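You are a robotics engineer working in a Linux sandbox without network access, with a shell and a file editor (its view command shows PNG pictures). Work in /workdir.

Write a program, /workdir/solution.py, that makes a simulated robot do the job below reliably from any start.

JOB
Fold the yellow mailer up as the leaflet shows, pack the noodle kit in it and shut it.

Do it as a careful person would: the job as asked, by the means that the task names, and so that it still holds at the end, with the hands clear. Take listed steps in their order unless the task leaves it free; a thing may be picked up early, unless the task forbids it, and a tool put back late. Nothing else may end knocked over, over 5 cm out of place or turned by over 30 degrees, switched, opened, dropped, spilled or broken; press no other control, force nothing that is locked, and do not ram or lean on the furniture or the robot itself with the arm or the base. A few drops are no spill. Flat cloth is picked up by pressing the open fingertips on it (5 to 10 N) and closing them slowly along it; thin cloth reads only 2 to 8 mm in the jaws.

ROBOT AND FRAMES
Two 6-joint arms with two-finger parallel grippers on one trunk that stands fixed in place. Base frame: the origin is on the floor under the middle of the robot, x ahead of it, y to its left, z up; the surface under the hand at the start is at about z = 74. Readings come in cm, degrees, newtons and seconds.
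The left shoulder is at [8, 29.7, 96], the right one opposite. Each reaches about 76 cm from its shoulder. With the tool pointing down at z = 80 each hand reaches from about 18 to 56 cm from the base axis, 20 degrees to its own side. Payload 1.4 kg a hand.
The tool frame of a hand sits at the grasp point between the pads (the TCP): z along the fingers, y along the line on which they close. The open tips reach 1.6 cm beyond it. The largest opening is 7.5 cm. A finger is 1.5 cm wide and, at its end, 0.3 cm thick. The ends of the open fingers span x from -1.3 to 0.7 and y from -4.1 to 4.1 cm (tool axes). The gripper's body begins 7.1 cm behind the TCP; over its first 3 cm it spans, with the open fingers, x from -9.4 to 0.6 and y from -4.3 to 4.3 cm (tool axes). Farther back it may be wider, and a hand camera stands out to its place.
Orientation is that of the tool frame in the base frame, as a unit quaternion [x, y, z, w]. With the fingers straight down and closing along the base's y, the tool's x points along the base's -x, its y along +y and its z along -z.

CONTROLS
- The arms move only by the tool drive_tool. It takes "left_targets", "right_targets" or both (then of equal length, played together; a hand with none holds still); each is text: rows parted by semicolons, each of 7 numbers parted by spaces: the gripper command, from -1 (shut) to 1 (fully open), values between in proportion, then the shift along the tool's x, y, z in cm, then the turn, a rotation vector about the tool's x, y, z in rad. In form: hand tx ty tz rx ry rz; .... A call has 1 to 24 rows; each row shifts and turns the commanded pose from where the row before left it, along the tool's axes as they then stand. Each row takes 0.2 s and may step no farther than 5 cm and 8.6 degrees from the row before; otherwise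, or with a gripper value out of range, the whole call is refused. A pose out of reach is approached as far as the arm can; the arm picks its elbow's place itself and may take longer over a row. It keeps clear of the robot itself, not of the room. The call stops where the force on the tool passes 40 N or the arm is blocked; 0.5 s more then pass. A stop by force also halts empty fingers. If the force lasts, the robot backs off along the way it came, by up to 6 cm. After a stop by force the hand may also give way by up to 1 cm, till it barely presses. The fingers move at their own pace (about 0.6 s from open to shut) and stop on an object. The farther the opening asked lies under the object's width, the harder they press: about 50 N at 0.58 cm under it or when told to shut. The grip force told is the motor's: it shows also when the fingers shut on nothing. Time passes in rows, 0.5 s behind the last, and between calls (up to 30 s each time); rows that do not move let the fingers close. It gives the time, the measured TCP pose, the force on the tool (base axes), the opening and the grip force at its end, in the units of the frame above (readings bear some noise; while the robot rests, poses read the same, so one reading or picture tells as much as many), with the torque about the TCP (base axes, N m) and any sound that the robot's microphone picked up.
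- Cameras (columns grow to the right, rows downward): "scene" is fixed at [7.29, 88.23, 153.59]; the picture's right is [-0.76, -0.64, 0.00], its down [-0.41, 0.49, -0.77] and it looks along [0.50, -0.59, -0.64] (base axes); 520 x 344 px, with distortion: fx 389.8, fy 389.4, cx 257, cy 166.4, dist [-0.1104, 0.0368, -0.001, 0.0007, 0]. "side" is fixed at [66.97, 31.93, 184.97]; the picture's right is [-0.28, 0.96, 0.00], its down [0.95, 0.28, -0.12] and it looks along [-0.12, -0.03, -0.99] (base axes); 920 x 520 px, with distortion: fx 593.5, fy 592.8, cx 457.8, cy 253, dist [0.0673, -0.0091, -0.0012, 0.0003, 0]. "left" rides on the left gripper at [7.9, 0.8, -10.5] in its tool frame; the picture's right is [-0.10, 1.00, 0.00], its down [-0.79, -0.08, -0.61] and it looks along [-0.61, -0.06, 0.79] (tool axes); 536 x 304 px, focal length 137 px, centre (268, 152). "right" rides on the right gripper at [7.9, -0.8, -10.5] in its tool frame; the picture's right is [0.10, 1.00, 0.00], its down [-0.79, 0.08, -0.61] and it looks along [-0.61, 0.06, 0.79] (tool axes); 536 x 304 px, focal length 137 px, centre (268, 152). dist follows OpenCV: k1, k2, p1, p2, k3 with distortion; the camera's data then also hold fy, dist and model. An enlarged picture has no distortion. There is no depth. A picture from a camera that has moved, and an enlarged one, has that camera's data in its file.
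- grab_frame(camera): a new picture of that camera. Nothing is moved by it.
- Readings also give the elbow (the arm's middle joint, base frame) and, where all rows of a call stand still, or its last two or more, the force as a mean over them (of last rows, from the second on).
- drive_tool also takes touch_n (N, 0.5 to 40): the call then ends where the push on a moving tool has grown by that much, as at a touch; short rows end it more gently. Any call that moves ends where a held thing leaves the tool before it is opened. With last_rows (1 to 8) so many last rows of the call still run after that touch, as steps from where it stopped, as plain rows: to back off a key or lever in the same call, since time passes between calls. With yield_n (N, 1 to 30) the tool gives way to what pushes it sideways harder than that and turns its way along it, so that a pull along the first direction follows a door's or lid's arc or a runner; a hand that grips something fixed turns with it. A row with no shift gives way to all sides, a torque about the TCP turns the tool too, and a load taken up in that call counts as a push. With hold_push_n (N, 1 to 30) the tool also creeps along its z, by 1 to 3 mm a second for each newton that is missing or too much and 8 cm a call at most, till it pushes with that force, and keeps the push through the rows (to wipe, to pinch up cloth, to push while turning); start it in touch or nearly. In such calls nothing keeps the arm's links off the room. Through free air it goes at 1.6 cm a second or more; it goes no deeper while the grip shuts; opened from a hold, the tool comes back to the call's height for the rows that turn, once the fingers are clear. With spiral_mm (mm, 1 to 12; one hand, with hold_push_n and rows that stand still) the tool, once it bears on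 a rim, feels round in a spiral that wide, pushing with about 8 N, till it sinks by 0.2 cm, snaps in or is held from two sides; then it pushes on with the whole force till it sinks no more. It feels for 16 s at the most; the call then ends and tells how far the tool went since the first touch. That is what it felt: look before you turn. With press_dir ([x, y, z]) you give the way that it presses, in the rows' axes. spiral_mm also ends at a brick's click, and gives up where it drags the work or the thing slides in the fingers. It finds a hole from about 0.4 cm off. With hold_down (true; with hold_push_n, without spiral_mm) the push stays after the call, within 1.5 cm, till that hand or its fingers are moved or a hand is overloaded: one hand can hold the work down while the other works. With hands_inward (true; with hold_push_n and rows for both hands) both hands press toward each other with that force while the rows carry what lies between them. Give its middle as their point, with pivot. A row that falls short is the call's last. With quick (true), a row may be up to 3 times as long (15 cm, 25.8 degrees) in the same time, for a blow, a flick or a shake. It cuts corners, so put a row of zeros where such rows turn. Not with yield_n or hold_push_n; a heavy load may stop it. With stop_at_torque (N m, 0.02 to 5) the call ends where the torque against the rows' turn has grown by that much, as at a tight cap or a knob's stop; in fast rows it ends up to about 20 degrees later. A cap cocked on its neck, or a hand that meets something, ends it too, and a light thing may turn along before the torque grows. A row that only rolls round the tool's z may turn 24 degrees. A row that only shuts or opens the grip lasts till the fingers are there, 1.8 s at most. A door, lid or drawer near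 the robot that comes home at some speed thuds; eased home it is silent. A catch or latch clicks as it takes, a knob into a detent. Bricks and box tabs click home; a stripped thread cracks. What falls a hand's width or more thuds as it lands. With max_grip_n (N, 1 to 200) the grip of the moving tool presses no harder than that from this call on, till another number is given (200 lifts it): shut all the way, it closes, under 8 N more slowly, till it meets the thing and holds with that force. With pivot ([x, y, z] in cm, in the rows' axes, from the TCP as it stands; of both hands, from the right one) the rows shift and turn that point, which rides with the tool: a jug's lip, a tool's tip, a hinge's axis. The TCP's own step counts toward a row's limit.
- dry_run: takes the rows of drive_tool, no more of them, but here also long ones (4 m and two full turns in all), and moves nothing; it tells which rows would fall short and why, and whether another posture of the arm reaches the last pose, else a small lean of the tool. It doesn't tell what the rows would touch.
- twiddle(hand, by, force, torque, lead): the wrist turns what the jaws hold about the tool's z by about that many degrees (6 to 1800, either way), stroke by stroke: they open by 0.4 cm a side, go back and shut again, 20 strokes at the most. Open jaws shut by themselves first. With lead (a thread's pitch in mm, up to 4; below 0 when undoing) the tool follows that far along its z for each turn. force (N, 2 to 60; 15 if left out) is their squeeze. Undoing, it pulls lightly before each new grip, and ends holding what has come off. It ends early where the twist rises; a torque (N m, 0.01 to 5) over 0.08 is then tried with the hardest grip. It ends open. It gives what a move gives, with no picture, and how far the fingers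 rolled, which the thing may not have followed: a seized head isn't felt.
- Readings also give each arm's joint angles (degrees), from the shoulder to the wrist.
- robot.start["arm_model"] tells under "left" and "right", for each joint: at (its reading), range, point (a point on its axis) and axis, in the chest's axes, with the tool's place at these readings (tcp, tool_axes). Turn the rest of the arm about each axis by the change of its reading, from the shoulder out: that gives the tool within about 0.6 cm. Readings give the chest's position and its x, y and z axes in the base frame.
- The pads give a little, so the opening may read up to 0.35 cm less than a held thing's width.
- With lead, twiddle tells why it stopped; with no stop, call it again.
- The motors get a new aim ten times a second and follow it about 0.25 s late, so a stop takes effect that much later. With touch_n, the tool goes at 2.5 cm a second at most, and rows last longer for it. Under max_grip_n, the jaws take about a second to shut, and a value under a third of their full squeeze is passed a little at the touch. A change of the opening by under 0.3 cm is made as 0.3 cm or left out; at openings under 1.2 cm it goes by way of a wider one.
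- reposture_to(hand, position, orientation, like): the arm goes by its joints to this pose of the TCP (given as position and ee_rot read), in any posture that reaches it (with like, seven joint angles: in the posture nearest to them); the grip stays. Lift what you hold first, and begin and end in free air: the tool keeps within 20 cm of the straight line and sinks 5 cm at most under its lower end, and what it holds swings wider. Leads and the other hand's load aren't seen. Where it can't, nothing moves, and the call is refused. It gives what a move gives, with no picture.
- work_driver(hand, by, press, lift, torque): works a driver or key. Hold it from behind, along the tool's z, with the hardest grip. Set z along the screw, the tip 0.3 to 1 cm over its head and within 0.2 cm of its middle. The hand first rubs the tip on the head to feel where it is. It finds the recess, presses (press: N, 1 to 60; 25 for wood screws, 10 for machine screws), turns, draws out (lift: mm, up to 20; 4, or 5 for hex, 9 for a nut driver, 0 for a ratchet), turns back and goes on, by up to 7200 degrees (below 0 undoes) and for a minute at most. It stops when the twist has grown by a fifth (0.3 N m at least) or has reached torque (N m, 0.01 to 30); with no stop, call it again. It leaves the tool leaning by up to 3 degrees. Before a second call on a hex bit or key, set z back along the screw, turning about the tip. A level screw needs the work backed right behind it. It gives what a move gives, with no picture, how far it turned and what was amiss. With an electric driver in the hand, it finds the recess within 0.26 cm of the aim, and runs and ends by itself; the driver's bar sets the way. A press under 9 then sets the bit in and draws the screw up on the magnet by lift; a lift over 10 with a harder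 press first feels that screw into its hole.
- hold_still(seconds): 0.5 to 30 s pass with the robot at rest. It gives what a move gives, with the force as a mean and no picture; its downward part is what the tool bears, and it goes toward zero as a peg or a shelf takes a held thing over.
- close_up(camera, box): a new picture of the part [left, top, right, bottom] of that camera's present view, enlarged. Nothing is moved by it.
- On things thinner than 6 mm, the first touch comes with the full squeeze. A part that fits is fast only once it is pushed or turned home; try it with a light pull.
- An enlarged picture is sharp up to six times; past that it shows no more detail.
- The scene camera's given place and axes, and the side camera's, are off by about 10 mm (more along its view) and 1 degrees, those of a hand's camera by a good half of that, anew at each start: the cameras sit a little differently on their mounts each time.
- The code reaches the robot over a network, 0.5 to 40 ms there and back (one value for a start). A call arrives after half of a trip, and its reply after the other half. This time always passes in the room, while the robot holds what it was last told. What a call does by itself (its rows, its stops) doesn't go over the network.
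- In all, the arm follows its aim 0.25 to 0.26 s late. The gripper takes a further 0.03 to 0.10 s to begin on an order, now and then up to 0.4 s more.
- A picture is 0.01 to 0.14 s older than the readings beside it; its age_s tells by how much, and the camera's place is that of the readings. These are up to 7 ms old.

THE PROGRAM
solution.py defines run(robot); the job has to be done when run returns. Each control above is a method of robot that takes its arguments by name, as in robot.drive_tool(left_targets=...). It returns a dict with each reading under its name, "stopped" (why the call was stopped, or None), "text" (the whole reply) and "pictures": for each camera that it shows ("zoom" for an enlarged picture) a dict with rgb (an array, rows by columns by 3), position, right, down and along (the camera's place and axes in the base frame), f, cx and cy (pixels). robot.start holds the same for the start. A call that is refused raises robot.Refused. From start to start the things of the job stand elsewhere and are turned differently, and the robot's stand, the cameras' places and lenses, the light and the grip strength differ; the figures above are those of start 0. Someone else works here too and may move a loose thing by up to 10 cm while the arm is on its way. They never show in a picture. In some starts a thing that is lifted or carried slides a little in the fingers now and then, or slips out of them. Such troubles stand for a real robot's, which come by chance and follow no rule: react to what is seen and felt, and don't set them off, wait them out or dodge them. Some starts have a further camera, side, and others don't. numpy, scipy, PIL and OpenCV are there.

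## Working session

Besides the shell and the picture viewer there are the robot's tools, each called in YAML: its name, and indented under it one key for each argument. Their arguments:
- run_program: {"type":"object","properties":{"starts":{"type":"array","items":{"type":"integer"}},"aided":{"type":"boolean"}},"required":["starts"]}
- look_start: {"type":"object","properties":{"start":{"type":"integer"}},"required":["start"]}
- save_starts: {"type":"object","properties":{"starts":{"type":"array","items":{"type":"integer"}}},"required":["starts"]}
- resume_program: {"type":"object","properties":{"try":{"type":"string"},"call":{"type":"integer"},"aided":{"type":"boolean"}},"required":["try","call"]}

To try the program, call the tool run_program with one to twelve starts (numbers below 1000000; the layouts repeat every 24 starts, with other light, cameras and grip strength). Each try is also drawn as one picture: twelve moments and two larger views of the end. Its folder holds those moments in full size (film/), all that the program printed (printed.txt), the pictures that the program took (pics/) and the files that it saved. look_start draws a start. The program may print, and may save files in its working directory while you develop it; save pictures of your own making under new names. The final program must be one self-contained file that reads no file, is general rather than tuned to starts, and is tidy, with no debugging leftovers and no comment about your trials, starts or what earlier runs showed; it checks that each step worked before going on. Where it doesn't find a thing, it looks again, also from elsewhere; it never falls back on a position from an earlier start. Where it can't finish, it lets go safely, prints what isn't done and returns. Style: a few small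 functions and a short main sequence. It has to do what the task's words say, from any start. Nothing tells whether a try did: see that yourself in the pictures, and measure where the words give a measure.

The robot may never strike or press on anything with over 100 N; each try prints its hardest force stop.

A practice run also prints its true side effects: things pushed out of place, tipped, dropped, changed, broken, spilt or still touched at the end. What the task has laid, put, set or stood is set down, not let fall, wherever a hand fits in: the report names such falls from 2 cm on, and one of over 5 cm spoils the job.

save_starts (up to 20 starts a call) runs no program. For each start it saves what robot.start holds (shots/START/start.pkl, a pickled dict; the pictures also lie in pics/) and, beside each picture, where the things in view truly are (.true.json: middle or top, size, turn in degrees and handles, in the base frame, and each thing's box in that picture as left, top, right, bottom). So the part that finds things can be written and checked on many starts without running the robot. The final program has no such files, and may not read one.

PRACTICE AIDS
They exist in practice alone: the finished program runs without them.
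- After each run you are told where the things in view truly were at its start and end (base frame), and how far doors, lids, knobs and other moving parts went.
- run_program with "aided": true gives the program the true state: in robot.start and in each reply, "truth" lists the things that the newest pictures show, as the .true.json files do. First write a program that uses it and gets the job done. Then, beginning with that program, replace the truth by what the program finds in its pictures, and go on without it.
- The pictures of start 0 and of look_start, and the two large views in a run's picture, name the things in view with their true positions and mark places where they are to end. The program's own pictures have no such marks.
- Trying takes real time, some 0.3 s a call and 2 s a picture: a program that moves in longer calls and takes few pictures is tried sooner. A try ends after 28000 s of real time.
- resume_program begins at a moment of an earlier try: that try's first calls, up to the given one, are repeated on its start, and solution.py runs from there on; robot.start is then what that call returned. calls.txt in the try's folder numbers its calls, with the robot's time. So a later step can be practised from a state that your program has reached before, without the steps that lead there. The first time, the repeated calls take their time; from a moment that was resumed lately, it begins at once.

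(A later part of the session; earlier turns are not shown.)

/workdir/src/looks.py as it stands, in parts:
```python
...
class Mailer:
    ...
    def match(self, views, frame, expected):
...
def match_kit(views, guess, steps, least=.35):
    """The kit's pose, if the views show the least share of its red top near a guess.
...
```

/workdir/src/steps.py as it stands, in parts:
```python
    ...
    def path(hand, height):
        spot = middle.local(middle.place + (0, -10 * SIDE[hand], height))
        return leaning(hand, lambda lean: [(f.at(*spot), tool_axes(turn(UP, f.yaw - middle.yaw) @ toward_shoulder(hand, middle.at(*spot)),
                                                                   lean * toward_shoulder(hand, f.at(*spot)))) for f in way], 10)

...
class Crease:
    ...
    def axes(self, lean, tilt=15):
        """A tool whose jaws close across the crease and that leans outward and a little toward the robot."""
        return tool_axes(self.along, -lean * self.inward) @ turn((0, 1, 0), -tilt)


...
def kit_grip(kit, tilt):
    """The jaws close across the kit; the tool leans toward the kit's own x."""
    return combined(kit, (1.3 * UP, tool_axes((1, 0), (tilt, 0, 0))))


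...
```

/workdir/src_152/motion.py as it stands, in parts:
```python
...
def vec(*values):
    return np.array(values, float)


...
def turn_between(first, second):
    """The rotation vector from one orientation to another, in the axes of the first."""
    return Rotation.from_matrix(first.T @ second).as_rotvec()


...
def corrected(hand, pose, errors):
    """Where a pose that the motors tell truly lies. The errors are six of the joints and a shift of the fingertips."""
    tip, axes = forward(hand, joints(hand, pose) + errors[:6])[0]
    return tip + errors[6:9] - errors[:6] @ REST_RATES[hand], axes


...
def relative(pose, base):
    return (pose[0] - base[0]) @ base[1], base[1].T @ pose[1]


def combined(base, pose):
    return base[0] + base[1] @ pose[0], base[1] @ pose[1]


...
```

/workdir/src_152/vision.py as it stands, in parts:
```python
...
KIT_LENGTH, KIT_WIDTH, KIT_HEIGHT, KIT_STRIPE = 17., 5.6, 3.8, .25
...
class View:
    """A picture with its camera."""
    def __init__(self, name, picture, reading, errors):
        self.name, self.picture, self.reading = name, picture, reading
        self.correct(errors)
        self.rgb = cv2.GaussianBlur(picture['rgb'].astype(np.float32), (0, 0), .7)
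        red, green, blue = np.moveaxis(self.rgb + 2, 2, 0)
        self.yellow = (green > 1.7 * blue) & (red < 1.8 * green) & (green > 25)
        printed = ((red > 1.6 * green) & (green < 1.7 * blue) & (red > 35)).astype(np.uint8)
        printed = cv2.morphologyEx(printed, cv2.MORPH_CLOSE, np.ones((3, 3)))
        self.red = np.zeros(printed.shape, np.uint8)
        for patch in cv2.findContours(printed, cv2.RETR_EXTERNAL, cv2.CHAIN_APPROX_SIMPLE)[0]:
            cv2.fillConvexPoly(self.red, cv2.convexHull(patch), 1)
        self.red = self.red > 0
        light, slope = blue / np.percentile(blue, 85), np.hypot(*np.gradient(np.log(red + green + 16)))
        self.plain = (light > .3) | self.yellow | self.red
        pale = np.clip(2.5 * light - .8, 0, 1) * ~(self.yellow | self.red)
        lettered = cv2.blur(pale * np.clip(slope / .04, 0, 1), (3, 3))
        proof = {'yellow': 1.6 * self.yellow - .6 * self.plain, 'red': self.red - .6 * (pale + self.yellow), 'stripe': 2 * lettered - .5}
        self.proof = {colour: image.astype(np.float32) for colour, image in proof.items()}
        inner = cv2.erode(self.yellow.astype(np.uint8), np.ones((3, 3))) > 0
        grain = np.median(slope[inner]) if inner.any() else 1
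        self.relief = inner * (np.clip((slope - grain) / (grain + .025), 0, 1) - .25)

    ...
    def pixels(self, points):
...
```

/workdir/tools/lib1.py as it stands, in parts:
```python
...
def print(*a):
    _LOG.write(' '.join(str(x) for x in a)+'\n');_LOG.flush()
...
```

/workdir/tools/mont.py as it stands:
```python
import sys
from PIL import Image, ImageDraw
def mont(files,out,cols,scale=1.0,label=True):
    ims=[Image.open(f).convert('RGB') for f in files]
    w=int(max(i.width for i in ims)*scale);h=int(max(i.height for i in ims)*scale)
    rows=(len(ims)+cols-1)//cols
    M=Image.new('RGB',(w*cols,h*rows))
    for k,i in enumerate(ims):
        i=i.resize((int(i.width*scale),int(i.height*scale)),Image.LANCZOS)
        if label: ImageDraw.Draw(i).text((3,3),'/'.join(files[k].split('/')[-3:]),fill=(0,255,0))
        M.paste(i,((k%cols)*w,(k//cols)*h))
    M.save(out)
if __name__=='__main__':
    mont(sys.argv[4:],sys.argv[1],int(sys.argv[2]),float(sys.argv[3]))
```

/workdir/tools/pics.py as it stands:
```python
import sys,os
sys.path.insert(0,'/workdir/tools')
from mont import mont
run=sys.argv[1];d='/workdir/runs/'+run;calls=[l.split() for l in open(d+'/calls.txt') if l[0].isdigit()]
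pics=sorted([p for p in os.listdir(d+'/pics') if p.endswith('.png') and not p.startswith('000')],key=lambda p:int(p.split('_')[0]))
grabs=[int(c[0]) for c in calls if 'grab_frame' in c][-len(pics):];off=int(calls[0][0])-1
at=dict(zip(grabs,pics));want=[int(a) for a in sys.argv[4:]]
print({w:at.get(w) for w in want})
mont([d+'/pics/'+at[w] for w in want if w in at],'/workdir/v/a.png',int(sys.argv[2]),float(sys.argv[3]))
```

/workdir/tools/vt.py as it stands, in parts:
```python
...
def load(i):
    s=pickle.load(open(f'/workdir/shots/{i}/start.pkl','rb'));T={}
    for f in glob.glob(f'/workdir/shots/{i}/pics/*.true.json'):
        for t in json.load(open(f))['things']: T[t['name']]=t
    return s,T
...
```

```bash
cd /workdir && cut -c1-150 runs/154_start20/log.txt | grep -v 'left the tool' | grep -v 'pitch 0 fit.*tilt [1-9][0-9]' | sed 's/LBea.*//' | head -120
```

```text
#4 KIT [ 66.7 -25.1  75.9] 6 pitch 0 fit [-0.3  0.7  0.   0.   6.1] score 2837/3405 err [-0.  -0.1  0. ] 1 tilt 0
#4 KIT [ 66.8 -25.2  75.6] 7 pitch 0 fit [  5.9   1.9  -1.8 -29.2 -18.2] score 2838/3321 err [ 0.1 -0.2 -0.3] 2 tilt 0
#8 kit gripped: M(42.0 0.4 -89 0) Lli=92 Lri=88 Lsi=90 Lwi=-4 Rli=93 Rri=88 Rwi=-4 ba=90 fr=90  | r(26.2 24.0 1.2) lag(-0.3 0.2 0.1) F(1 -0 2) w5.59
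GRIPPED tilt 35.00 pitch -0.00
kit [66.8, -25.1, 75.9] -174.00 0 seen local [25.93 24.35  0.  ] -85.00
#12 LOOK 0.80 (42.1 0.3 -90) err(0.1 -0.1 -0.6) ba=88/90 fr=90/90 LFea=84/90? Lli=91/92 Lri=94/88 Lsi=52/90 Lwi=0/-4 Rli=96/93 Rri=90/88 Rsi=88/90? Rw
#14 KIT [ 41.3 -23.6  83.7] -90 pitch 0 fit [-0.5  0.  -0.1  0.9  0. ] score 2706/2979 err [-0.  -0.2 -0.1] 0 tilt 7
#21 LOOK 0.85 (42.2 0.1 -89) err(-0.0 -0.2 -0.1) LFea=85/90? Lri=94/88 Lsi=52/90 Rli=96/92
DROP at 8
kit [41.4, -5.9, 80.2] -89.00 31 seen local [ 6.19 -0.91  0.  ] 0.00
#26 KIT [41.4 -6.1 79.7] 90 pitch 32 fit [-0.2  0.3 -0.3  1.7  5.5] score 1749/1980 err [-0.  -0.2 -0.5] -1 tilt 31
#31 kit gripped: Rsi=90  | r(6.7 -0.9 5.1) lag(-0.1 -0.0 0.2) F(-0 1 1) w5.66
GRIPPED tilt 36.53 pitch -31.53
kit [41.2, -5.8, 80.3] -88.00 31 seen local [ 5.99 -0.9   0.  ] 1.00
#35 LOOK 0.81 (42.0 0.1 -89) err(0.0 -0.1 -0.1) LFea=84/90? Lri=94/88 Lsi=52/90 Rli=96/92
#37 KIT [ 41.1 -24.   87.8] -86 pitch 25 fit [-1.   0.   4.3 26.4  0. ] score 3991/4711 err [-0.4  0.2  3.4] 2 tilt 5
TROUBLE the noodle kit has slipped
#42 KIT [ 41.6 -24.4  75.9] 92 pitch 0 fit [-3.9  0.3  0.   0.  -4.4] score 3632/4024 err [-0.  -0.1  0. ] 0 tilt 0
#42 KIT [ 41.4 -24.2  75.8] 91 pitch 3 fit [  2.8  -1.   -3.4 -25.9  19.6] score 3651/3920 err [-0.2  0.1 -0.1] -1 tilt 0
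#46 KIT [ 41.6 -24.6  75.9] 93 pitch 0 fit [-0.   0.8  0.   0.  -3.3] score 3147/3704 err [-0.  -0.3  0. ] 1 tilt 0
#46 KIT [ 40.9 -24.4  76.6] -84 pitch 7 fit [  2.5   1.1  -2.6 -21.4 -24.2] score 3119/3614 err [-0.7 -0.1  0.7] 4 tilt 0
#51 kit gripped: 
GRIPPED tilt 25.00 pitch -0.00
kit [41.5, -24.3, 75.9] -88.00 0 seen local [24.49 -0.93  0.  ] 1.00
#55 LOOK 0.81 (42.0 0.1 -89) err(0.0 -0.1 -0.1) 
#57 KIT [ 41.4 -23.9  83.9] -89 pitch 1 fit [-0.3  0.   0.1  1.   0. ] score 5038/5326 err [ 0.  -0.2 -0.1] 0 tilt 7
#64 LOOK 0.83 (42.0 1.3 -90) err(0.0 -0.2 -0.1) 
DROP at 11
kit [41.5, -13.0, 80.1] -90.00 32 seen local [14.5 -0.5  0. ] 0.00
#69 KIT [ 41.7 -13.3  79.8] -91 pitch 30 fit [ 0.7 -0.8  0.3  0.4  4.4] score 4685/5402 err [ 0.2 -0.3 -0.3] -1 tilt 32
#74 kit gripped: M(42.0 1.5 -90 0)  | r(14.7 -0.4 5.1) lag(-0.1 0.0 0.2) F(-0 1 1) w6.14
GRIPPED tilt 24.71 pitch 30.29
kit [41.5, -13.0, 80.2] -90.00 32 seen local [14.5 -0.5  0. ] 0.00
#79 LOOK 0.86 (42.2 1.9 -90) err(0.0 -0.0 -0.0) 
TROUBLE the noodle kit has slipped
#85 KIT [ 42.  -13.3  79.8] -93 pitch 30 fit [-0.2 -0.8 -0.3  0.3  2.4] score 4891/5593 err [ 0.1 -0.4 -0.2] 0 tilt 31
#90 kit gripped: M(42.2 1.9 -90 0)  | r(14.8 -0.3 5.2) lag(0.0 0.0 0.0) F(0 0 1) w6.09
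GRIPPED tilt 24.71 pitch 30.29
kit [41.8, -12.9, 80.0] -92.00 31 seen local [14.8 -0.4  0. ] -2.00
#95 LOOK 0.82 (42.2 1.9 -90) err(0.1 -0.1 -0.3) 
TROUBLE the noodle kit has slipped
#101 KIT [ 41.6 -22.2  75.9] 89 pitch 0 fit [-0.4  1.4  0.   0.  -6.8] score 3558/4032 err [-0. -0.  0.] 0 tilt 0
#101 KIT [ 41.1 -20.   76.5] 78 pitch 21 fit [ 3.8 -0.2 -1.9 -8.5  5.2] score 3328/4338 err [-0.5  2.2  0.6] -11 tilt 0
#105 KIT [ 41.4 -22.6  75.9] 90 pitch 0 fit [-0.5  0.9  0.   0.   5.7] score 3198/3810 err [-0.2 -0.4  0. ] 1 tilt 0
#105 KIT [ 40.9 -22.3  76.6] -86 pitch 9 fit [  2.5   1.1  -2.7 -18.3 -25.6] score 3183/3621 err [-0.7 -0.1  0.7] 5 tilt 0
#110 kit gripped:  | r(24.7 -0.6 1.2) lag(-0.1 -0.1 0.1) F(0 1 1) w5.59
GRIPPED tilt 25.00 pitch -0.00
kit [41.6, -22.2, 75.9] -90.00 0 seen local [24.2 -0.5  0. ] 0.00
#114 LOOK 0.81 (42.2 1.9 -90) err(0.1 -0.1 -0.3) 
#116 KIT [ 41.4 -21.9  83.9] -90 pitch 1 fit [-0.3  0.   0.1  1.1  0. ] score 5080/5384 err [-0.  -0.1 -0. ] 1 tilt 7
#123 LOOK 0.81 (42.1 2.1 -91) err(0.0 -0.1 0.1) 
DROP at 12.50
kit [41.5, -12.3, 80.1] -91.00 32 seen local [14.51 -0.35  0.  ] 0.00
#128 KIT [ 41.6 -12.7  80. ] -91 pitch 31 fit [ 0.7 -0.9  0.5  1.3  4.3] score 4846/5564 err [ 0.1 -0.4 -0.1] 0 tilt 32
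#133 kit gripped: M(42.1 2.2 -91 0)  | r(14.6 -0.3 5.3) lag(0.0 -0.0 0.1) F(1 -0 1) w6.09
GRIPPED tilt 23.76 pitch 31.24
kit [41.5, -12.3, 80.1] -91.00 32 seen local [14.51 -0.35  0.  ] 0.00
#138 LOOK 0.83 (42.2 2.3 -91) err(-0.0 -0.2 -0.3) 
#140 KIT [ 41.1 -22.3  82.3] -91 pitch 1 fit [ 0.6  0.  -1.8  1.5  0. ] score 6471/7387 err [ 0.2 -0.2 -0.1] 0 tilt 3
#147 LOOK 0.86 (42.1 2.1 -91) err(-0.0 -0.2 -0.5) 
DROP at 7
kit [40.8, -3.8, 80.2] -91.00 31 seen local [ 6.12 -1.19  0.  ] 0.00
#152 KIT [40.9 -4.  79.7] 89 pitch 32 fit [-0.1  0.3 -0.3  1.6  4. ] score 1588/1866 err [ 0.1 -0.2 -0.5] 0 tilt 31
#157 kit gripped: M(41.9 1.8 -89 0)  | r(6.1 -1.2 5.2) lag(0.0 -0.1 0.0) F(-0 1 0) w5.68
GRIPPED tilt 36.52 pitch -31.52
kit [40.8, -3.9, 80.1] -89.00 30 seen local [ 5.68 -1.2   0.  ] 0.00
#161 LOOK 0.82 (41.9 1.6 -89) err(-0.0 -0.2 0.0) 
#163 KIT [ 41.2 -22.4  87.7] -86 pitch 27 fit [-1.1  0.   4.  27.8  0. ] score 3993/5166 err [-0.4  0.2  3.3] 1 tilt 5
TROUBLE the noodle kit has slipped
```

```bash
cd /workdir && sed -n '/^#74 /,/^#85 /p;/^#90 /,/^#101 /p;/^#133 /,/^#140 /p' runs/154_start20/log.txt | cut -c1-260 | grep -v 'LOOK\|KIT'; python3 tools/pics.py 154_start20 3 1 488 511 614 637 2>&1 | tail -1; tail -170 runs/154_start20/calls.txt | head -45 | tr '\n' ';'
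```

```text
#74 kit gripped: M(42.0 1.5 -90 0)  | r(14.7 -0.4 5.1) lag(-0.1 0.0 0.2) F(-0 1 1) w6.14
GRIPPED tilt 24.71 pitch 30.29
kit [41.5, -13.0, 80.2] -90.00 32 seen local [14.5 -0.5  0. ] 0.00
  !#76 stopped in row 4 (right hand): the held thing left the tool; the commanded pose is now the measured one
TROUBLE the noodle kit has slipped
#90 kit gripped: M(42.2 1.9 -90 0)  | r(14.8 -0.3 5.2) lag(0.0 0.0 0.0) F(0 0 1) w6.09
GRIPPED tilt 24.71 pitch 30.29
kit [41.8, -12.9, 80.0] -92.00 31 seen local [14.8 -0.4  0. ] -2.00
  !#92 stopped in row 13 (right hand): the held thing left the tool; the commanded pose is now the measured one
TROUBLE the noodle kit has slipped
#133 kit gripped: M(42.1 2.2 -91 0)  | r(14.6 -0.3 5.3) lag(0.0 -0.0 0.1) F(1 -0 1) w6.09
GRIPPED tilt 23.76 pitch 31.24
kit [41.5, -12.3, 80.1] -91.00 32 seen local [14.51 -0.35  0.  ] 0.00
  !#135 stopped in row 3 (right hand): the held thing left the tool; the commanded pose is now the measured one
{488: '537_right.png', 511: '560_right.png', 614: '663_right.png', 637: '686_right.png'}
469 873.1 s drive_tool;470 879.0 s drive_tool;471 880.0 s drive_tool;472 880.0 s grab_frame;473 880.1 s grab_frame;474 880.1 s grab_frame;475 884.3 s drive_tool;476 884.3 s grab_frame;477 888.9 s drive_tool;478 889.0 s grab_frame;479 895.3 s drive_tool;480 898.0 s drive_tool;481 901.1 s drive_tool;482 901.1 s grab_frame;483 901.2 s grab_frame;484 905.1 s drive_tool;485 905.2 s grab_frame;486 905.2 s grab_frame;487 907.5 s drive_tool;488 907.6 s grab_frame;489 909.9 s drive_tool;490 911.5 s drive_tool;491 914.0 s drive_tool;492 916.9 s drive_tool;493 916.9 s grab_frame;494 917.0 s grab_frame;495 917.0 s grab_frame;496 918.4 s grab_frame;497 921.5 s drive_tool;498 921.5 s grab_frame;499 926.1 s drive_tool;500 926.1 s grab_frame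;501 932.6 s drive_tool;502 933.6 s drive_tool;503 936.3 s drive_tool;504 939.3 s drive_tool;505 939.3 s grab_frame;506 939.3 s grab_frame;507 943.3 s drive_tool;508 943.3 s grab_frame;509 943.4 s grab_frame;510 945.5 s drive_tool;511 945.6 s grab_frame;512 948.9 s drive_tool;513 952.1 s drive_tool;
```

View /workdir/v/a.png

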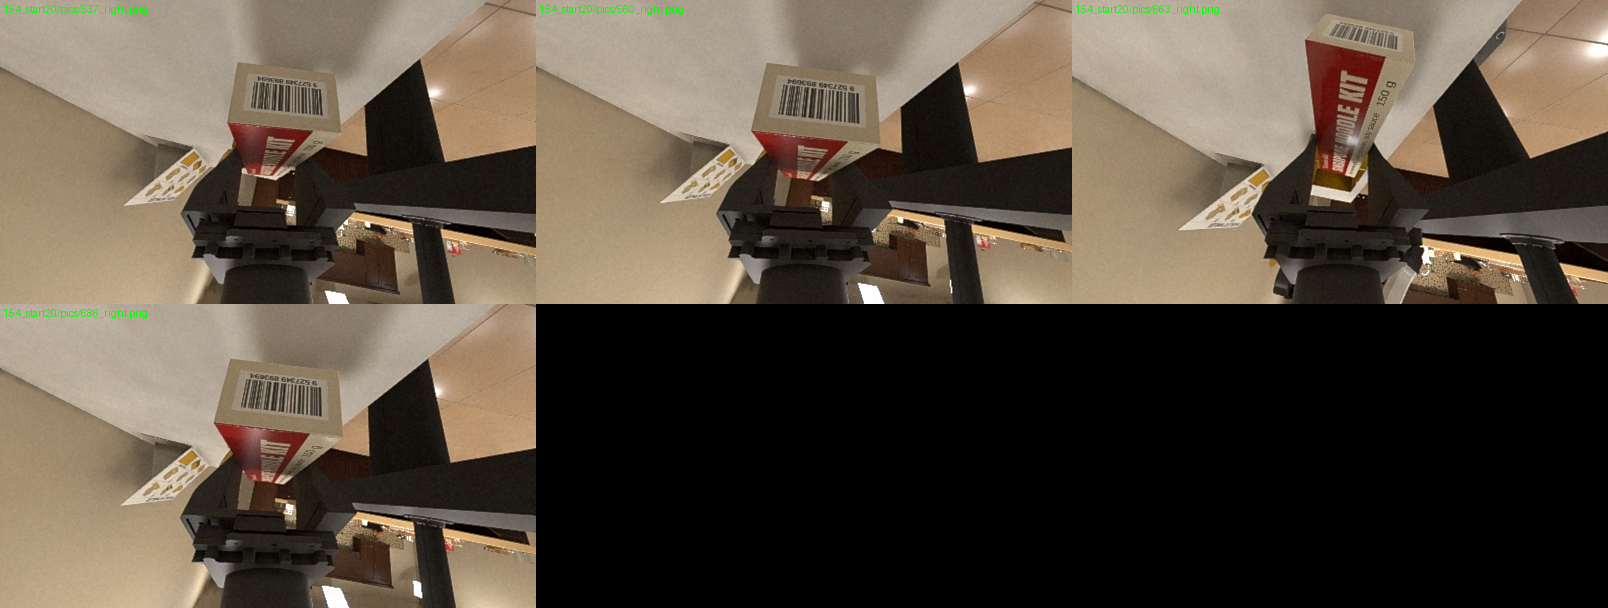

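```bash
cd /workdir && python3 - <<'E'
import glob,re,numpy as np
rows=[]
for f in sorted(glob.glob('runs/14[5-9]*/log.txt')+glob.glob('runs/15[0-4]*/log.txt')):
    for l in open(f):
        m=re.match(r'#(\d+) KIT \[(.*?)\].* fit \[(.*?)\] score (\d+)/(\d+)(?: err \[(.*?)\] (-?\d+) tilt (\d+))?',l)
        if m:
            v=np.array(m[3].split(),float)
            if v[1]==0 and v[4]==0 and (v[2]!=0 or v[3]!=0):
                rows.append((f.split('/')[1],m[1],v,int(m[4])/int(m[5]),m[6]))
print(len(rows))
V=np.array([r[2] for r in rows]);print(np.percentile(np.abs(V),[50,90,97],axis=0))
for r in rows:
    if abs(r[2][3])>5 or abs(r[2][2])>1 or abs(r[2][0])>1.3: print(r[0],r[1],r[2],round(r[3],2),r[4])
E
for s in 146_start18 149_start31 149_start49; do echo $s; grep -B6 'kit has slipped' runs/$s/log.txt | cut -c1-170 | grep -v LOOK; done
```

```text
146_start18
#517 KIT [ 66.4 -25.2  75.9] 4 fit [-0.6 -0.9  0.   0.   4.4] score 3228/3943 err [-0.2 -0.3  0. ] -1 tilt 0
#521 kit gripped:  | r(26.6 23.0 1.2) lag(0.1 -0.1 0.1) F(-0 -0 -1) w5.60
#526 KIT [ 42.9 -23.1  83.6] -88 fit [-0.   0.  -0.1  0.8  0. ] score 3441/3864 err [ 0.1 -0.1 -0.1] 0 tilt 8
#530 KIT [41.5  1.5 86.5] -85 fit [-0.9  0.   2.7 19.   0. ] score 5745/6186 err [-0.3  0.3  2.8] 2 tilt 8
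  trouble, kit goes back: the noodle kit has slipped
149_start31
#510 KIT [ 66.6 -25.3  75.9] 4 fit [-0.4 -1.   0.   0.   3.9] score 3161/3774 err [-0.1 -0.2  0. ] -1 tilt 0
#514 kit gripped:  | r(25.5 24.8 1.2) lag(-0.0 -0.2 0.1) F(-1 2 2) w5.58
#519 KIT [ 41.9 -23.9  83.9] -90 fit [0.  0.  0.1 0.9 0. ] score 3266/3514 err [-0.  -0.1 -0. ] -1 tilt 8
#523 KIT [41.3  0.  86.5] -87 fit [ 0.2  0.   2.8 15.7  0. ] score 4659/6091 err [-0.3 -0.6  2.8] 2 tilt 9
  trouble, kit goes back: the noodle kit has slipped
149_start49
#472 KIT [ 41.  -23.8  85.5] -88 fit [-0.8  0.   1.5 12.   0. ] score 5020/5981 err [-0.  -0.1  1.7] 2 tilt 8
#476 KIT [41.4 -0.2 82.9] -91 fit [-0.5  0.  -0.2  2.   0. ] score 3926/4517 err [0.  0.  0.2] 0 tilt 15
#480 KIT [40.9  0.3 87. ] -87 fit [-1.3  0.   3.  21.9  0. ] score 6902/7438 err [-0.2  0.4  3.3] 4 tilt 9
  trouble, kit goes back: the noodle kit has slippedTraceback (most recent call last):
  File "<stdin>", line 9, in <module>
ZeroDivisionError: division by zero
```

```bash
cd /workdir && cat > tools/holdset.py <<'E'
import glob,re,os,json,pickle,sys,numpy as np
from PIL import Image
src=''.join(l for n in ('motion','frame','vision','looks','steps') for l in open(f'/workdir/src/{n}.py') if '#dev' not in l)
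exec(src)
def picture(path):
    j=json.load(open(path[:-4]+'.json'));j['rgb']=np.array(Image.open(path).convert('RGB'));return j
def cases(pats):
    out=[]
    for f in sorted(sum((glob.glob(f'/workdir/runs/{p}*/log.txt') for p in pats),[])):
        d=os.path.dirname(f);cps=sorted(glob.glob(d+'/cp*.pkl'))
        if not cps: continue
        errors=pickle.load(open(cps[0],'rb'))[0]
        calls=[l.split() for l in open(d+'/calls.txt') if l[0].isdigit()]
        pics=sorted([p for p in os.listdir(d+'/pics') if p.endswith('.png') and not p.startswith('000')],key=lambda p:int(p.split('_')[0]))
        if 'calibrated' not in open(f).read(): continue
        grabs=[int(c[0]) for c in calls if 'grab_frame' in c];
        if len(grabs)!=len(pics): 
            k=len(grabs)-len(pics)
            if k not in (1,): continue
            grabs=grabs[-len(pics):]
        at=dict(zip(grabs,pics))
        for l in open(f):
            m=re.match(r'#(\d+) KIT \[(.*?)\].* fit \[(.*?)\] score (\d+)/(\d+)(?: err \[(.*?)\] (-?\d+) tilt (\d+))?',l)
            if m:
                v=np.array(m[3].split(),float)
                if v[1]==0 and v[4]==0 and (v[2]!=0 or v[3]!=0) and int(m[1]) in at and 'right' in at[int(m[1])]:
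                    out.append((d+'/pics/'+at[int(m[1])],errors['right'],v,m[6],np.array(m[2].split(),float)))
    return out
if __name__=='__main__':
    c=cases(['14[5-9]','150']);pickle.dump(c,open('/tmp/holds.pkl','wb'));print(len(c))
    V=np.array([r[2] for r in c]);print(np.percentile(np.abs(V),[50,90,97],axis=0))
    for i,r in enumerate(c):
        if abs(r[2][3])>5 or abs(r[2][2])>1 or abs(r[2][0])>1.3: print(i,r[0][14:],r[2],r[3])
    print(json.load(open(c[0][0][:-4]+'.json')))
E
python3 tools/holdset.py
```

```text
214
[[ 0.3    0.     0.2    1.2    0.   ]
 [ 0.9    0.     0.6    3.27   0.   ]
 [ 1.4    0.     1.461 14.257  0.   ]]
0 145_start13/pics/518_right.png [0.6 0.  2.5 9.5 0. ]  0.1 -1.4  1.9
1 145_start13/pics/520_right.png [-2.2  0.  -0.8  4.5  0. ] -0.   0.9  1.4
13 145_start31/pics/579_right.png [  0.6   0.    0.6 -16.    0. ]  0.  -4.1  2.4
14 145_start31/pics/581_right.png [  0.6   0.    0.6 -16.    0. ] -1.9 -3.5  2.9
20 146_start14/pics/605_right.png [-0.9  0.   1.4 10.2  0. ] -0.1  0.5  1.4
28 146_start18/pics/571_right.png [-0.9  0.   2.7 19.   0. ] -0.3  0.3  2.8
48 146_start30/pics/723_right.png [-1.7  0.  -0.  -0.5  0. ]  0.1  1.7 -0.2
54 146_start32/pics/811_right.png [-1.   0.   2.6 17.6  0. ] -0.4  0.2  2.6
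66 147_start16/pics/564_right.png [-2.   0.   0.6  0.1  0. ] -0.   1.7  0.2
67 147_start17/pics/553_right.png [ 0.4  0.  -1.3  1.2  0. ] -0.1  0.2 -0.2
70 147_start17/pics/565_right.png [ 1.4  0.  -0.8 -1.8  0. ]  0.  -0.5  0.4
74 147_start26/pics/566_right.png [-1.5  0.  -0.3  1.1  0. ]  0.   1.2 -0.4
83 147_start32/pics/566_right.png [-3.7  0.   2.1 27.2  0. ] -0.4  3.   1.8
97 147_start36/pics/535_right.png [-1.1  0.  -0.1  6.   0. ] -0.2  1.   0.1
130 149_start31/pics/565_right.png [ 0.2  0.   2.8 15.7  0. ] -0.3 -0.6  2.8
137 149_start36/pics/538_right.png [-1.1  0.  -0.3  5.2  0. ] -0.2  1.1 -0.2
159 149_start49/pics/511_right.png [-0.8  0.   1.5 12.   0. ] -0.  -0.1  1.7
161 149_start49/pics/519_right.png [-1.3  0.   3.  21.9  0. ] -0.2  0.4  3.3
166 150_start0/pics/696_right.png [-1.4  0.  -0.2  1.2  0. ] -0.2  0.2 -0.1
167 150_start0/pics/700_right.png [-1.4  0.  -0.2  1.3  0. ] -0.1  0.4  0. 
169 150_start0/pics/708_right.png [-1.4  0.  -0.2  1.4  0. ] -0.2  0.4 -0. 
185 150_start17/pics/538_right.png [-1.7  0.   0.3  1.2  0. ] 0.  1.6 0.3
{'position': [40.18, -36.05, 88.44], 'right': [-0.9995, 0.008, 0.0298], 'down': [0.0308, 0.3082, 0.9509], 'along': [-0.0016, 0.9513, -0.3084], 'f': 137.2, 'cx': 268.0, 'cy': 152.0, 'age_s': 0.019}
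```

```bash
cd /workdir && cat > /tmp/h1.py <<'E'
import sys;sys.path.insert(0,'/workdir/tools')
from holdset import *
C=pickle.load(open('/tmp/holds.pkl','rb'))
MOUNT=np.array([[.10,1,0],[-.79,.08,-.61],[-.61,.06,.79]]).T
u,_,vt=np.linalg.svd(MOUNT);MOUNT=u@vt
def setup(c):
    p=picture(c[0]);axes=np.stack([p[k] for k in ('right','down','along')],1);u,_,vt=np.linalg.svd(axes);axes=u@vt
    tool=axes@MOUNT.T;tip=vec(*p['position'])-tool@vec(7.9,-.8,-12.1)
    view=View('right',p,(tip,tool),c[1]);pose=corrected('right',(tip,tool),c[1])
    gs=[(combined(pose,relative((np.zeros(3),np.eye(3)),kit_grip((np.zeros(3),np.eye(3)),t))),t) for t in (25,35,40)]
    g,t=min(gs,key=lambda g:abs(g[0][1][2,0]))
    return view,g,t
def overlay(view,poses):
    im=view.picture['rgb'].copy();edge=view.red^(cv2.erode(view.red.astype(np.uint8),np.ones((3,3)))>0);im[edge]=(255,0,255)
    for pose,col in zip(poses,[(0,255,0),(0,255,255)]):
        x,y,z=KIT_LENGTH/2,KIT_WIDTH/2,KIT_HEIGHT
        P=np.array([(-x,-y,z),(x,-y,z),(x,y,z),(-x,y,z)])@pose[1].T+pose[0]
        cv2.polylines(im,[np.round(view.pixels(P)).astype(np.int32)],True,col,1)
    return im[:240,150:390]
if __name__=='__main__':
    ims=[]
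    for i in (20,28,54,83,130,159,161,97):
        view,g,t=setup(C[i]);k=match_kit([view],g,(1,0,1,8,0),.2);r=relative(k,g);print(i,t,r[0].round(1),np.degrees(turn_between(g[1],k[1])).round())
        ims.append(cv2.resize(overlay(view,[g,k]),None,fx=1.6,fy=1.6))
    Image.fromarray(np.vstack([np.hstack(ims[:4]),np.hstack(ims[4:])])).save('/workdir/v/a.png')
E
python3 /tmp/h1.py
```

```text
20 35 [-0.5 -0.   1.8] [ 0. 11. -0.]
28 35 [-1.1  0.   2.8] [-0. 20.  0.]
54 35 [-1.1 -0.   3. ] [ 0. 20.  0.]
83 35 [-3.9  0.   2.1] [-0. 27. -0.]
130 35 [ 0.1 -0.   2.9] [ 0. 16. -0.]
159 35 [-1.2 -0.   2.6] [ 0. 20.  0.]
161 35 [-1.2  0.   3. ] [ 0. 22. -0.]
97 35 [-0.8 -0.  -0.2] [0. 5. 0.]
```

View /workdir/v/a.png

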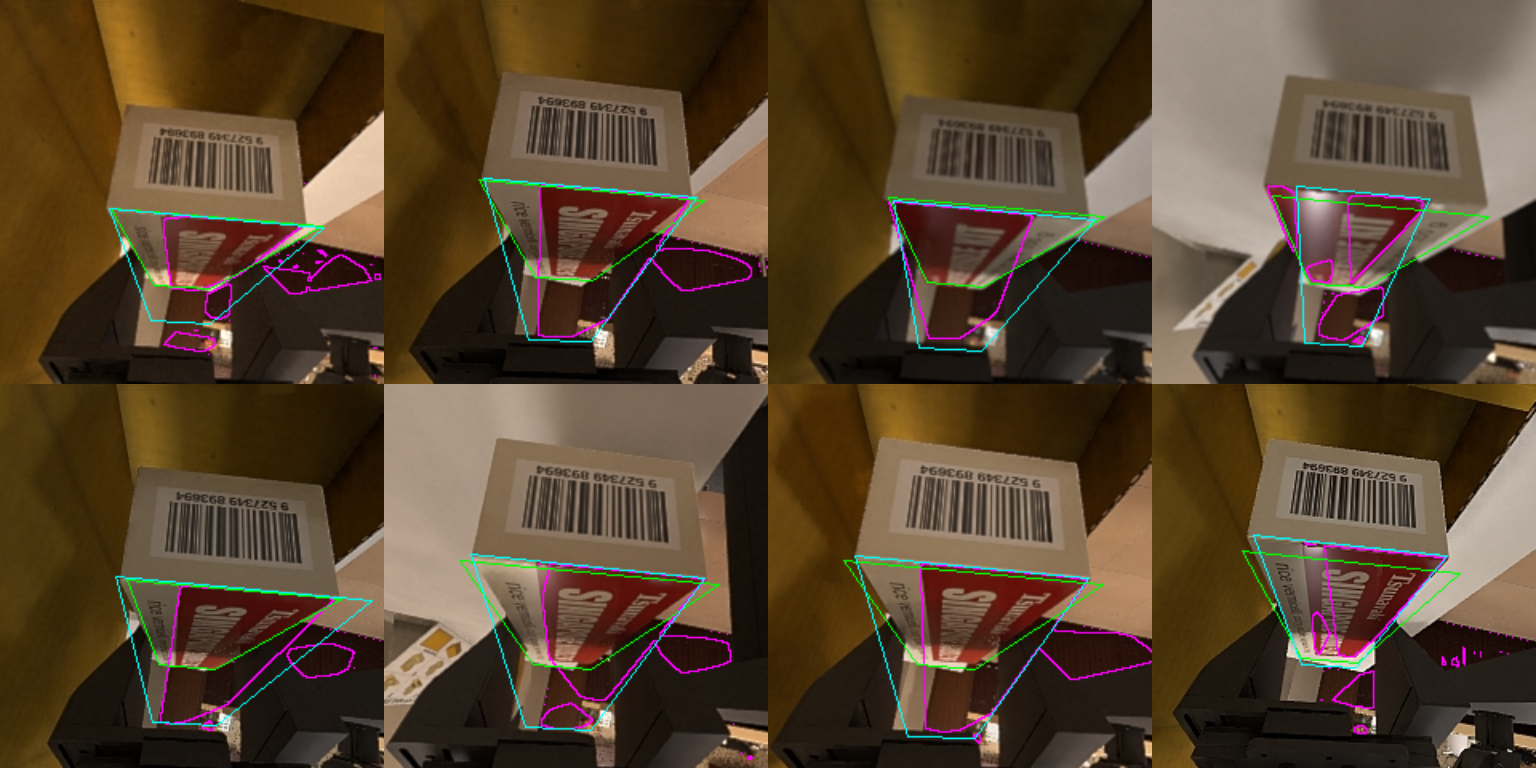

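```bash
cd /workdir && cat > /tmp/h2.py <<'E'
import sys;sys.path.insert(0,'/tmp')
from h1 import *
seen=set()
for i,c in enumerate(C):
    run=c[0].split('/')[3]
    if run in seen: continue
    seen.add(run)
    view,g,t=setup(c)
    if t!=35: continue
    r,gr,b=np.moveaxis(view.rgb+2,2,0);pr=(r>1.6*gr)&(gr<1.7*b)&(r>35)
    x,y,z=KIT_LENGTH/2,KIT_WIDTH/2,KIT_HEIGHT
    P=np.array([(-x,-y,z),(x,-y,z),(x,y,z),(-x,y,z)])@g[1].T+g[0];m=np.zeros(r.shape,np.uint8);cv2.fillPoly(m,[np.round(view.pixels(P)).astype(np.int32)],1)
    inside=pr&(cv2.erode(m,np.ones((7,7)))>0);out=pr&~(cv2.dilate(m,np.ones((25,25)))>0);out[:150]=0
    q=lambda a,k:np.percentile(a[k],[10,50,90]).round(2) if k.any() else None
    print(run,'KIT',inside.sum(),q(r/gr,inside),q(gr/b,inside),q(r,inside).round() if inside.any() else 0,'| BG',out.sum(),q(r/gr,out),q(gr/b,out),q(r,out).round() if out.any() else 0)
E
python3 /tmp/h2.py | head -45
```

```text
145_start13 KIT 1104 [1.73 2.53 3.91] [1.06 1.2  1.3 ] [55. 68. 81.] | BG 492 [1.62 1.67 1.72] [1.46 1.61 1.68] [41. 46. 58.]
145_start15 KIT 1147 [1.78 2.55 3.21] [1.16 1.28 1.45] [ 57.  72. 100.] | BG 218 [1.61 1.67 1.77] [1.46 1.63 1.69] [39. 51. 61.]
145_start16 KIT 1049 [1.67 2.12 2.91] [1.03 1.18 1.39] [57. 67. 95.] | BG 646 [1.61 1.69 1.87] [1.31 1.56 1.68] [45. 56. 78.]
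145_start17 KIT 1468 [1.74 2.91 5.13] [1.15 1.25 1.39] [42. 54. 75.] | BG 816 [1.62 1.66 1.77] [1.41 1.52 1.65] [36. 38. 44.]
145_start19 KIT 925 [1.68 2.15 3.59] [1.05 1.2  1.42] [59. 71. 89.] | BG 683 [1.61 1.67 1.75] [1.45 1.56 1.68] [44. 50. 55.]
145_start24 KIT 2090 [1.75 2.54 4.48] [1.03 1.16 1.33] [56. 66. 85.] | BG 675 [1.62 1.69 1.83] [1.29 1.58 1.68] [38. 46. 58.]
145_start31 KIT 1 [1.68 1.68 1.68] [1.53 1.53 1.53] [37. 37. 37.] | BG 261 [1.61 1.67 1.72] [1.49 1.61 1.68] [39. 43. 46.]
145_start5 KIT 2241 [1.78 2.74 5.36] [1.13 1.35 1.58] [44. 54. 70.] | BG 573 [1.62 1.7  1.84] [1.46 1.6  1.68] [37. 40. 45.]
146_start14 KIT 1083 [1.65 2.56 4.17] [1.19 1.44 1.65] [ 73.  83. 120.] | BG 990 [1.62 1.68 1.92] [1.47 1.63 1.68] [41. 54. 69.]
146_start16 KIT 1417 [1.71 2.05 3.66] [1.03 1.17 1.49] [59. 68. 89.] | BG 757 [1.61 1.69 1.81] [1.36 1.56 1.68] [45. 56. 59.]
146_start18 KIT 1815 [1.77 2.97 5.11] [1.11 1.42 1.63] [55. 76. 91.] | BG 772 [1.61 1.65 1.81] [1.44 1.55 1.67] [39. 54. 58.]
146_start25 KIT 2122 [1.86 2.71 5.07] [1.1  1.29 1.53] [53. 74. 83.] | BG 279 [1.61 1.64 1.7 ] [1.28 1.62 1.68] [43. 48. 51.]
146_start27 KIT 1475 [1.67 2.37 3.69] [1.06 1.23 1.47] [ 68.  85. 107.] | BG 624 [1.61 1.66 1.89] [1.33 1.59 1.68] [38. 60. 64.]
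146_start28 KIT 1250 [1.75 3.   4.65] [1.13 1.39 1.54] [60. 74. 97.] | BG 789 [1.61 1.63 1.87] [1.34 1.57 1.66] [38. 51. 60.]
146_start30 KIT 938 [1.7  2.64 4.06] [1.16 1.39 1.58] [55. 69. 80.] | BG 381 [1.61 1.65 1.76] [1.26 1.59 1.69] [ 42.  51. 120.]
146_start31 KIT 1253 [1.84 2.71 5.83] [1.19 1.39 1.56] [44. 55. 85.] | BG 369 [1.61 1.65 1.72] [1.45 1.58 1.68] [36. 40. 45.]
146_start32 KIT 1082 [1.65 2.14 3.35] [1.03 1.2  1.32] [ 67.  78. 100.] | BG 649 [1.61 1.65 1.71] [1.47 1.6  1.67] [46. 55. 60.]
146_start34 KIT 1016 [1.67 2.16 3.44] [1.1  1.23 1.46] [ 73.  86. 106.] | BG 339 [1.61 1.65 1.89] [1.25 1.59 1.68] [ 43.  58. 144.]
147_start16 KIT 1130 [1.66 2.   3.54] [1.04 1.2  1.51] [58. 66. 83.] | BG 710 [1.62 1.71 1.77] [1.35 1.58 1.68] [48. 57. 97.]
147_start17 KIT 1207 [1.83 3.55 5.21] [1.18 1.35 1.49] [43. 54. 83.] | BG 924 [1.62 1.67 1.79] [1.38 1.52 1.65] [36. 39. 47.]
147_start26 KIT 873 [1.67 2.1  3.91] [1.05 1.22 1.54] [62. 74. 94.] | BG 623 [1.61 1.67 1.76] [1.34 1.57 1.68] [ 43.  48. 119.]
147_start29 KIT 767 [1.66 2.12 3.27] [1.11 1.29 1.56] [56. 66. 99.] | BG 504 [1.61 1.65 1.83] [1.36 1.58 1.68] [38. 43. 73.]
147_start31 KIT 1540 [1.87 2.79 5.16] [1.18 1.38 1.54] [52. 68. 90.] | BG 575 [1.61 1.65 1.71] [1.48 1.61 1.68] [41. 47. 53.]
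147_start32 KIT 726 [1.68 2.1  3.81] [1.03 1.22 1.33] [ 73.  89. 122.] | BG 650 [1.61 1.64 1.78] [1.3  1.57 1.66] [40. 63. 68.]
147_start33 KIT 1522 [1.77 2.74 4.92] [1.22 1.36 1.6 ] [47. 57. 62.] | BG 277 [1.61 1.65 1.74] [1.22 1.57 1.67] [37. 40. 90.]
147_start35 KIT 1268 [1.71 2.07 3.7 ] [1.04 1.15 1.5 ] [60. 73. 92.] | BG 875 [1.61 1.65 1.8 ] [1.4  1.56 1.67] [42. 47. 56.]
147_start36 KIT 1396 [1.84 3.07 4.58] [1.19 1.31 1.48] [ 60.  82. 125.] | BG 616 [1.61 1.66 1.85] [1.23 1.61 1.69] [38. 50. 60.]
147_start37 KIT 1027 [1.82 2.8  3.94] [1.06 1.22 1.32] [47. 63. 75.] | BG 26 [1.63 1.79 2.09] [0.99 1.03 1.09] [108. 117. 130.]
147_start39 KIT 1947 [1.72 2.86 4.99] [1.12 1.36 1.6 ] [54. 81. 95.] | BG 845 [1.61 1.68 1.81] [1.33 1.55 1.67] [44. 61. 66.]
147_start43 KIT 1117 [1.65 1.95 3.58] [1.08 1.21 1.54] [63. 77. 96.] | BG 544 [1.61 1.65 1.87] [1.47 1.58 1.67] [36. 51. 56.]
149_start20 KIT 1616 [1.82 2.23 3.81] [1.05 1.15 1.51] [ 69.  90. 119.] | BG 1091 [1.62 1.77 2.09] [1.3  1.57 1.67] [36. 43. 61.]
149_start22 KIT 1537 [1.71 2.62 4.77] [1.04 1.32 1.58] [52. 67. 80.] | BG 693 [1.61 1.67 1.77] [1.41 1.57 1.68] [43. 50. 53.]
149_start23 KIT 1578 [1.8  2.73 5.4 ] [1.18 1.45 1.62] [56. 69. 84.] | BG 533 [1.61 1.64 1.94] [1.24 1.6  1.68] [ 38.  42. 111.]
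149_start26 KIT 836 [1.67 2.06 2.75] [1.05 1.18 1.49] [ 59.  70. 100.] | BG 786 [1.61 1.66 1.77] [1.39 1.56 1.67] [43. 47. 82.]
149_start31 KIT 1631 [1.89 3.   5.66] [1.18 1.38 1.57] [48. 62. 73.] | BG 468 [1.61 1.66 1.72] [1.46 1.6  1.68] [37. 42. 49.]
149_start36 KIT 1396 [1.84 3.05 4.52] [1.2  1.32 1.47] [ 57.  77. 119.] | BG 601 [1.61 1.67 1.85] [1.21 1.6  1.68] [42. 48. 97.]
149_start37 KIT 861 [1.81 2.67 3.56] [1.12 1.22 1.31] [47. 69. 95.] | BG 24 [1.65 1.78 2.18] [0.99 1.02 1.07] [121. 128. 147.]
149_start38 KIT 1152 [1.66 2.56 4.27] [1.15 1.37 1.56] [53. 71. 98.] | BG 602 [1.61 1.66 1.77] [1.45 1.57 1.67] [45. 51. 54.]
149_start41 KIT 1714 [1.74 2.76 4.54] [1.12 1.38 1.54] [ 73. 102. 120.] | BG 1298 [1.62 1.7  2.15] [1.34 1.56 1.67] [37. 69. 82.]
149_start42 KIT 965 [1.8  2.91 4.96] [1.1  1.39 1.54] [42. 56. 81.] | BG 290 [1.61 1.64 2.09] [1.09 1.63 1.69] [ 39.  41. 116.]
149_start48 KIT 1101 [1.64 2.14 3.8 ] [1.06 1.19 1.55] [61. 71. 97.] | BG 1641 [1.62 1.68 1.8 ] [1.42 1.52 1.65] [45. 50. 56.]
149_start49 KIT 2052 [1.74 2.92 4.89] [1.12 1.45 1.62] [ 72.  93. 121.] | BG 1621 [1.63 1.72 2.17] [1.4  1.57 1.67] [38. 56. 74.]
150_start0 KIT 1512 [1.66 2.13 3.52] [1.09 1.22 1.5 ] [63. 73. 94.] | BG 1331 [1.61 1.67 2.1 ] [1.44 1.6  1.68] [37. 53. 64.]
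150_start11 KIT 1204 [1.66 2.08 3.35] [0.99 1.09 1.36] [ 76.  96. 117.] | BG 995 [1.61 1.83 1.96] [1.27 1.46 1.62] [37. 40. 62.]
150_start13 KIT 1728 [1.73 3.04 5.07] [1.07 1.26 1.41] [52. 63. 79.] | BG 473 [1.62 1.68 1.84] [1.15 1.58 1.68] [39. 42. 98.]
```

```bash
cd /workdir && cat > /tmp/h3.py <<'E'
import sys;sys.path.insert(0,'/tmp')
import h1,holdset
from h1 import *
from multiprocessing import Pool
def variant(h):
    s=holdset.src if h is None else holdset.src.replace('(green < 1.7 * blue) & (red > 35)',f'(green - blue < {h} * (red - blue)) & (red > 35)')
    ns={};exec(s,ns);return ns
H=[None,.28,.25,.22];NS=[variant(h) for h in H]
def job(i):
    out=[]
    for ns in NS:
        h1.View=ns['View'];view,g,t=setup(C[i]);k=ns['match_kit']([view],g,(1,0,1,8,0),.2)
        out.append([np.nan]*3 if k is None else [*relative(k,g)[0][[0,2]],np.degrees(turn_between(g[1],k[1]))[1]])
    return out
if __name__=='__main__':
    cv2.setNumThreads(1)
    R=np.array(Pool(8).map(job,range(len(C))));np.set_printoptions(precision=1,suppress=True,linewidth=200)
    for j,h in enumerate(H): print(h,'none',np.isnan(R[:,j,0]).sum(),'bad',(np.abs(R[:,j,2])>6).sum(),np.nanpercentile(np.abs(R[:,j]),[50,90,97],axis=0).ravel())
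    for i in range(len(C)):
        if not (np.abs(R[i,:,2])<6).all(): print(i,C[i][0][14:],*R[i])
E
nproc; time python3 /tmp/h3.py
```

```text
2
None none 2 bad 17 [ 0.3  0.2  1.2  0.8  0.6  3.6  1.6  2.7 14.6]
0.28 none 2 bad 14 [ 0.3  0.2  1.1  0.8  0.5  3.2  1.2  1.6 12. ]
0.25 none 5 bad 13 [ 0.3  0.2  1.1  0.8  0.5  3.2  1.2  1.7 10.9]
0.22 none 7 bad 10 [0.3 0.2 1.  0.8 0.5 2.9 1.2 1.3 9.9]
0 145_start13/pics/518_right.png [1.9 2.7 6.5] [-0.6  0.6  2.9] [-0.5  0.6  2.6] [-0.5  0.7  2.8]
1 145_start13/pics/520_right.png [-0.6  0.2 -8.4] [-0.6  0.2 -8.4] [-0.6  0.2 -8.6] [-0.6  0.2 -8.5]
13 145_start31/pics/579_right.png [nan nan nan] [nan nan nan] [nan nan nan] [nan nan nan]
14 145_start31/pics/581_right.png [nan nan nan] [nan nan nan] [nan nan nan] [nan nan nan]
15 145_start31/pics/628_right.png [ 0.3 -0.3  7.5] [ 0.4 -0.1  8.2] [ 0.3 -0.2  8.4] [ 0.5 -0.3  7. ]
16 145_start31/pics/630_right.png [ 1.5  0.3 10.5] [ 1.4  0.3 11.1] [ 1.4  0.3 10.9] [ 1.5  0.2 10.3]
20 146_start14/pics/605_right.png [-0.5  1.8 11.4] [0.1 0.1 0.4] [0.  0.2 0.8] [0.  0.1 0.4]
21 146_start14/pics/609_right.png [-0.  -0.1 -9.8] [-0.1 -0.2 -9.7] [-0.4 -0.2 -9.3] [-0.4 -0.3 -9.8]
22 146_start14/pics/613_right.png [-0.4  0.2  0.2] [-0.5  0.2  0.4] [nan nan nan] [nan nan nan]
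28 146_start18/pics/571_right.png [-1.1  2.8 19.7] [-1.1  2.2 16.3] [-1.   1.9 14.3] [-0.3 -0.1  0.7]
48 146_start30/pics/723_right.png [-1.8  0.1  0.2] [-1.   0.3 -0.6] [nan nan nan] [nan nan nan]
54 146_start32/pics/811_right.png [-1.1  3.  19.9] [0.1 0.1 0. ] [0.1 0.2 0.1] [ 0.   0.1 -0. ]
66 147_start16/pics/564_right.png [-2.4  0.6  0.2] [-2.5  0.5  0. ] [-2.2  0.5 -0.3] [nan nan nan]
83 147_start32/pics/566_right.png [-3.9  2.1 27.2] [ 0.2 -0.   1. ] [-2.9 -1.8  0.8] [-2.8 -1.8  1. ]
98 147_start36/pics/539_right.png [  0.2  -0.5 -10. ] [  0.2  -0.5 -10. ] [  0.2  -0.5 -10. ] [  0.2  -0.5 -10. ]
119 149_start22/pics/553_right.png [-0.5  0.6  0.1] [-1.   0.6  0.8] [nan nan nan] [nan nan nan]
121 149_start23/pics/646_right.png [-0.   0.1  1.1] [-0.9  2.2 15.5] [-0.   1.8 10.9] [-0.1 -0.   0.8]
124 149_start23/pics/664_right.png [-3.3 -8.  15.5] [-3.1 -8.  12.5] [-3.4 -8.2 14. ] [-3.5 -7.7 18. ]
130 149_start31/pics/565_right.png [ 0.1  2.9 15.7] [-0.5  1.9 12.4] [-0.5  1.9 12.4] [0.1 0.3 1.5]
138 149_start36/pics/542_right.png [ 0.4 -0.2 -9.3] [ 0.6 -0.1 -9.9] [ 0.6 -0.1 -9.9] [  0.6  -0.1 -10. ]
139 149_start36/pics/552_right.png [ -3.  -10.3  12.8] [ -3.  -10.2  13.4] [ -3.  -10.1  13.8] [ -3.  -10.2  13.5]
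159 149_start49/pics/511_right.png [-1.2  2.6 19.5] [-1.   1.7 13.8] [-1.1  1.8 14.4] [-1.   1.5 12.7]
160 149_start49/pics/515_right.png [ -0.   -0.4 -10. ] [  0.   -0.4 -10.3] [  0.1  -0.5 -11. ] [  0.1  -0.5 -10.7]
161 149_start49/pics/519_right.png [-1.2  3.  22. ] [-0.4  3.2 19.7] [-0.5 -0.1  1.6] [-0.5 -0.1  1.7]
185 150_start17/pics/538_right.png [-1.3  0.4  0.4] [-1.3  0.4  0.9] [-1.3  0.3  0.1] [nan nan nan]
real	3m13.771s
user	5m59.472s
sys	0m2.130s
```

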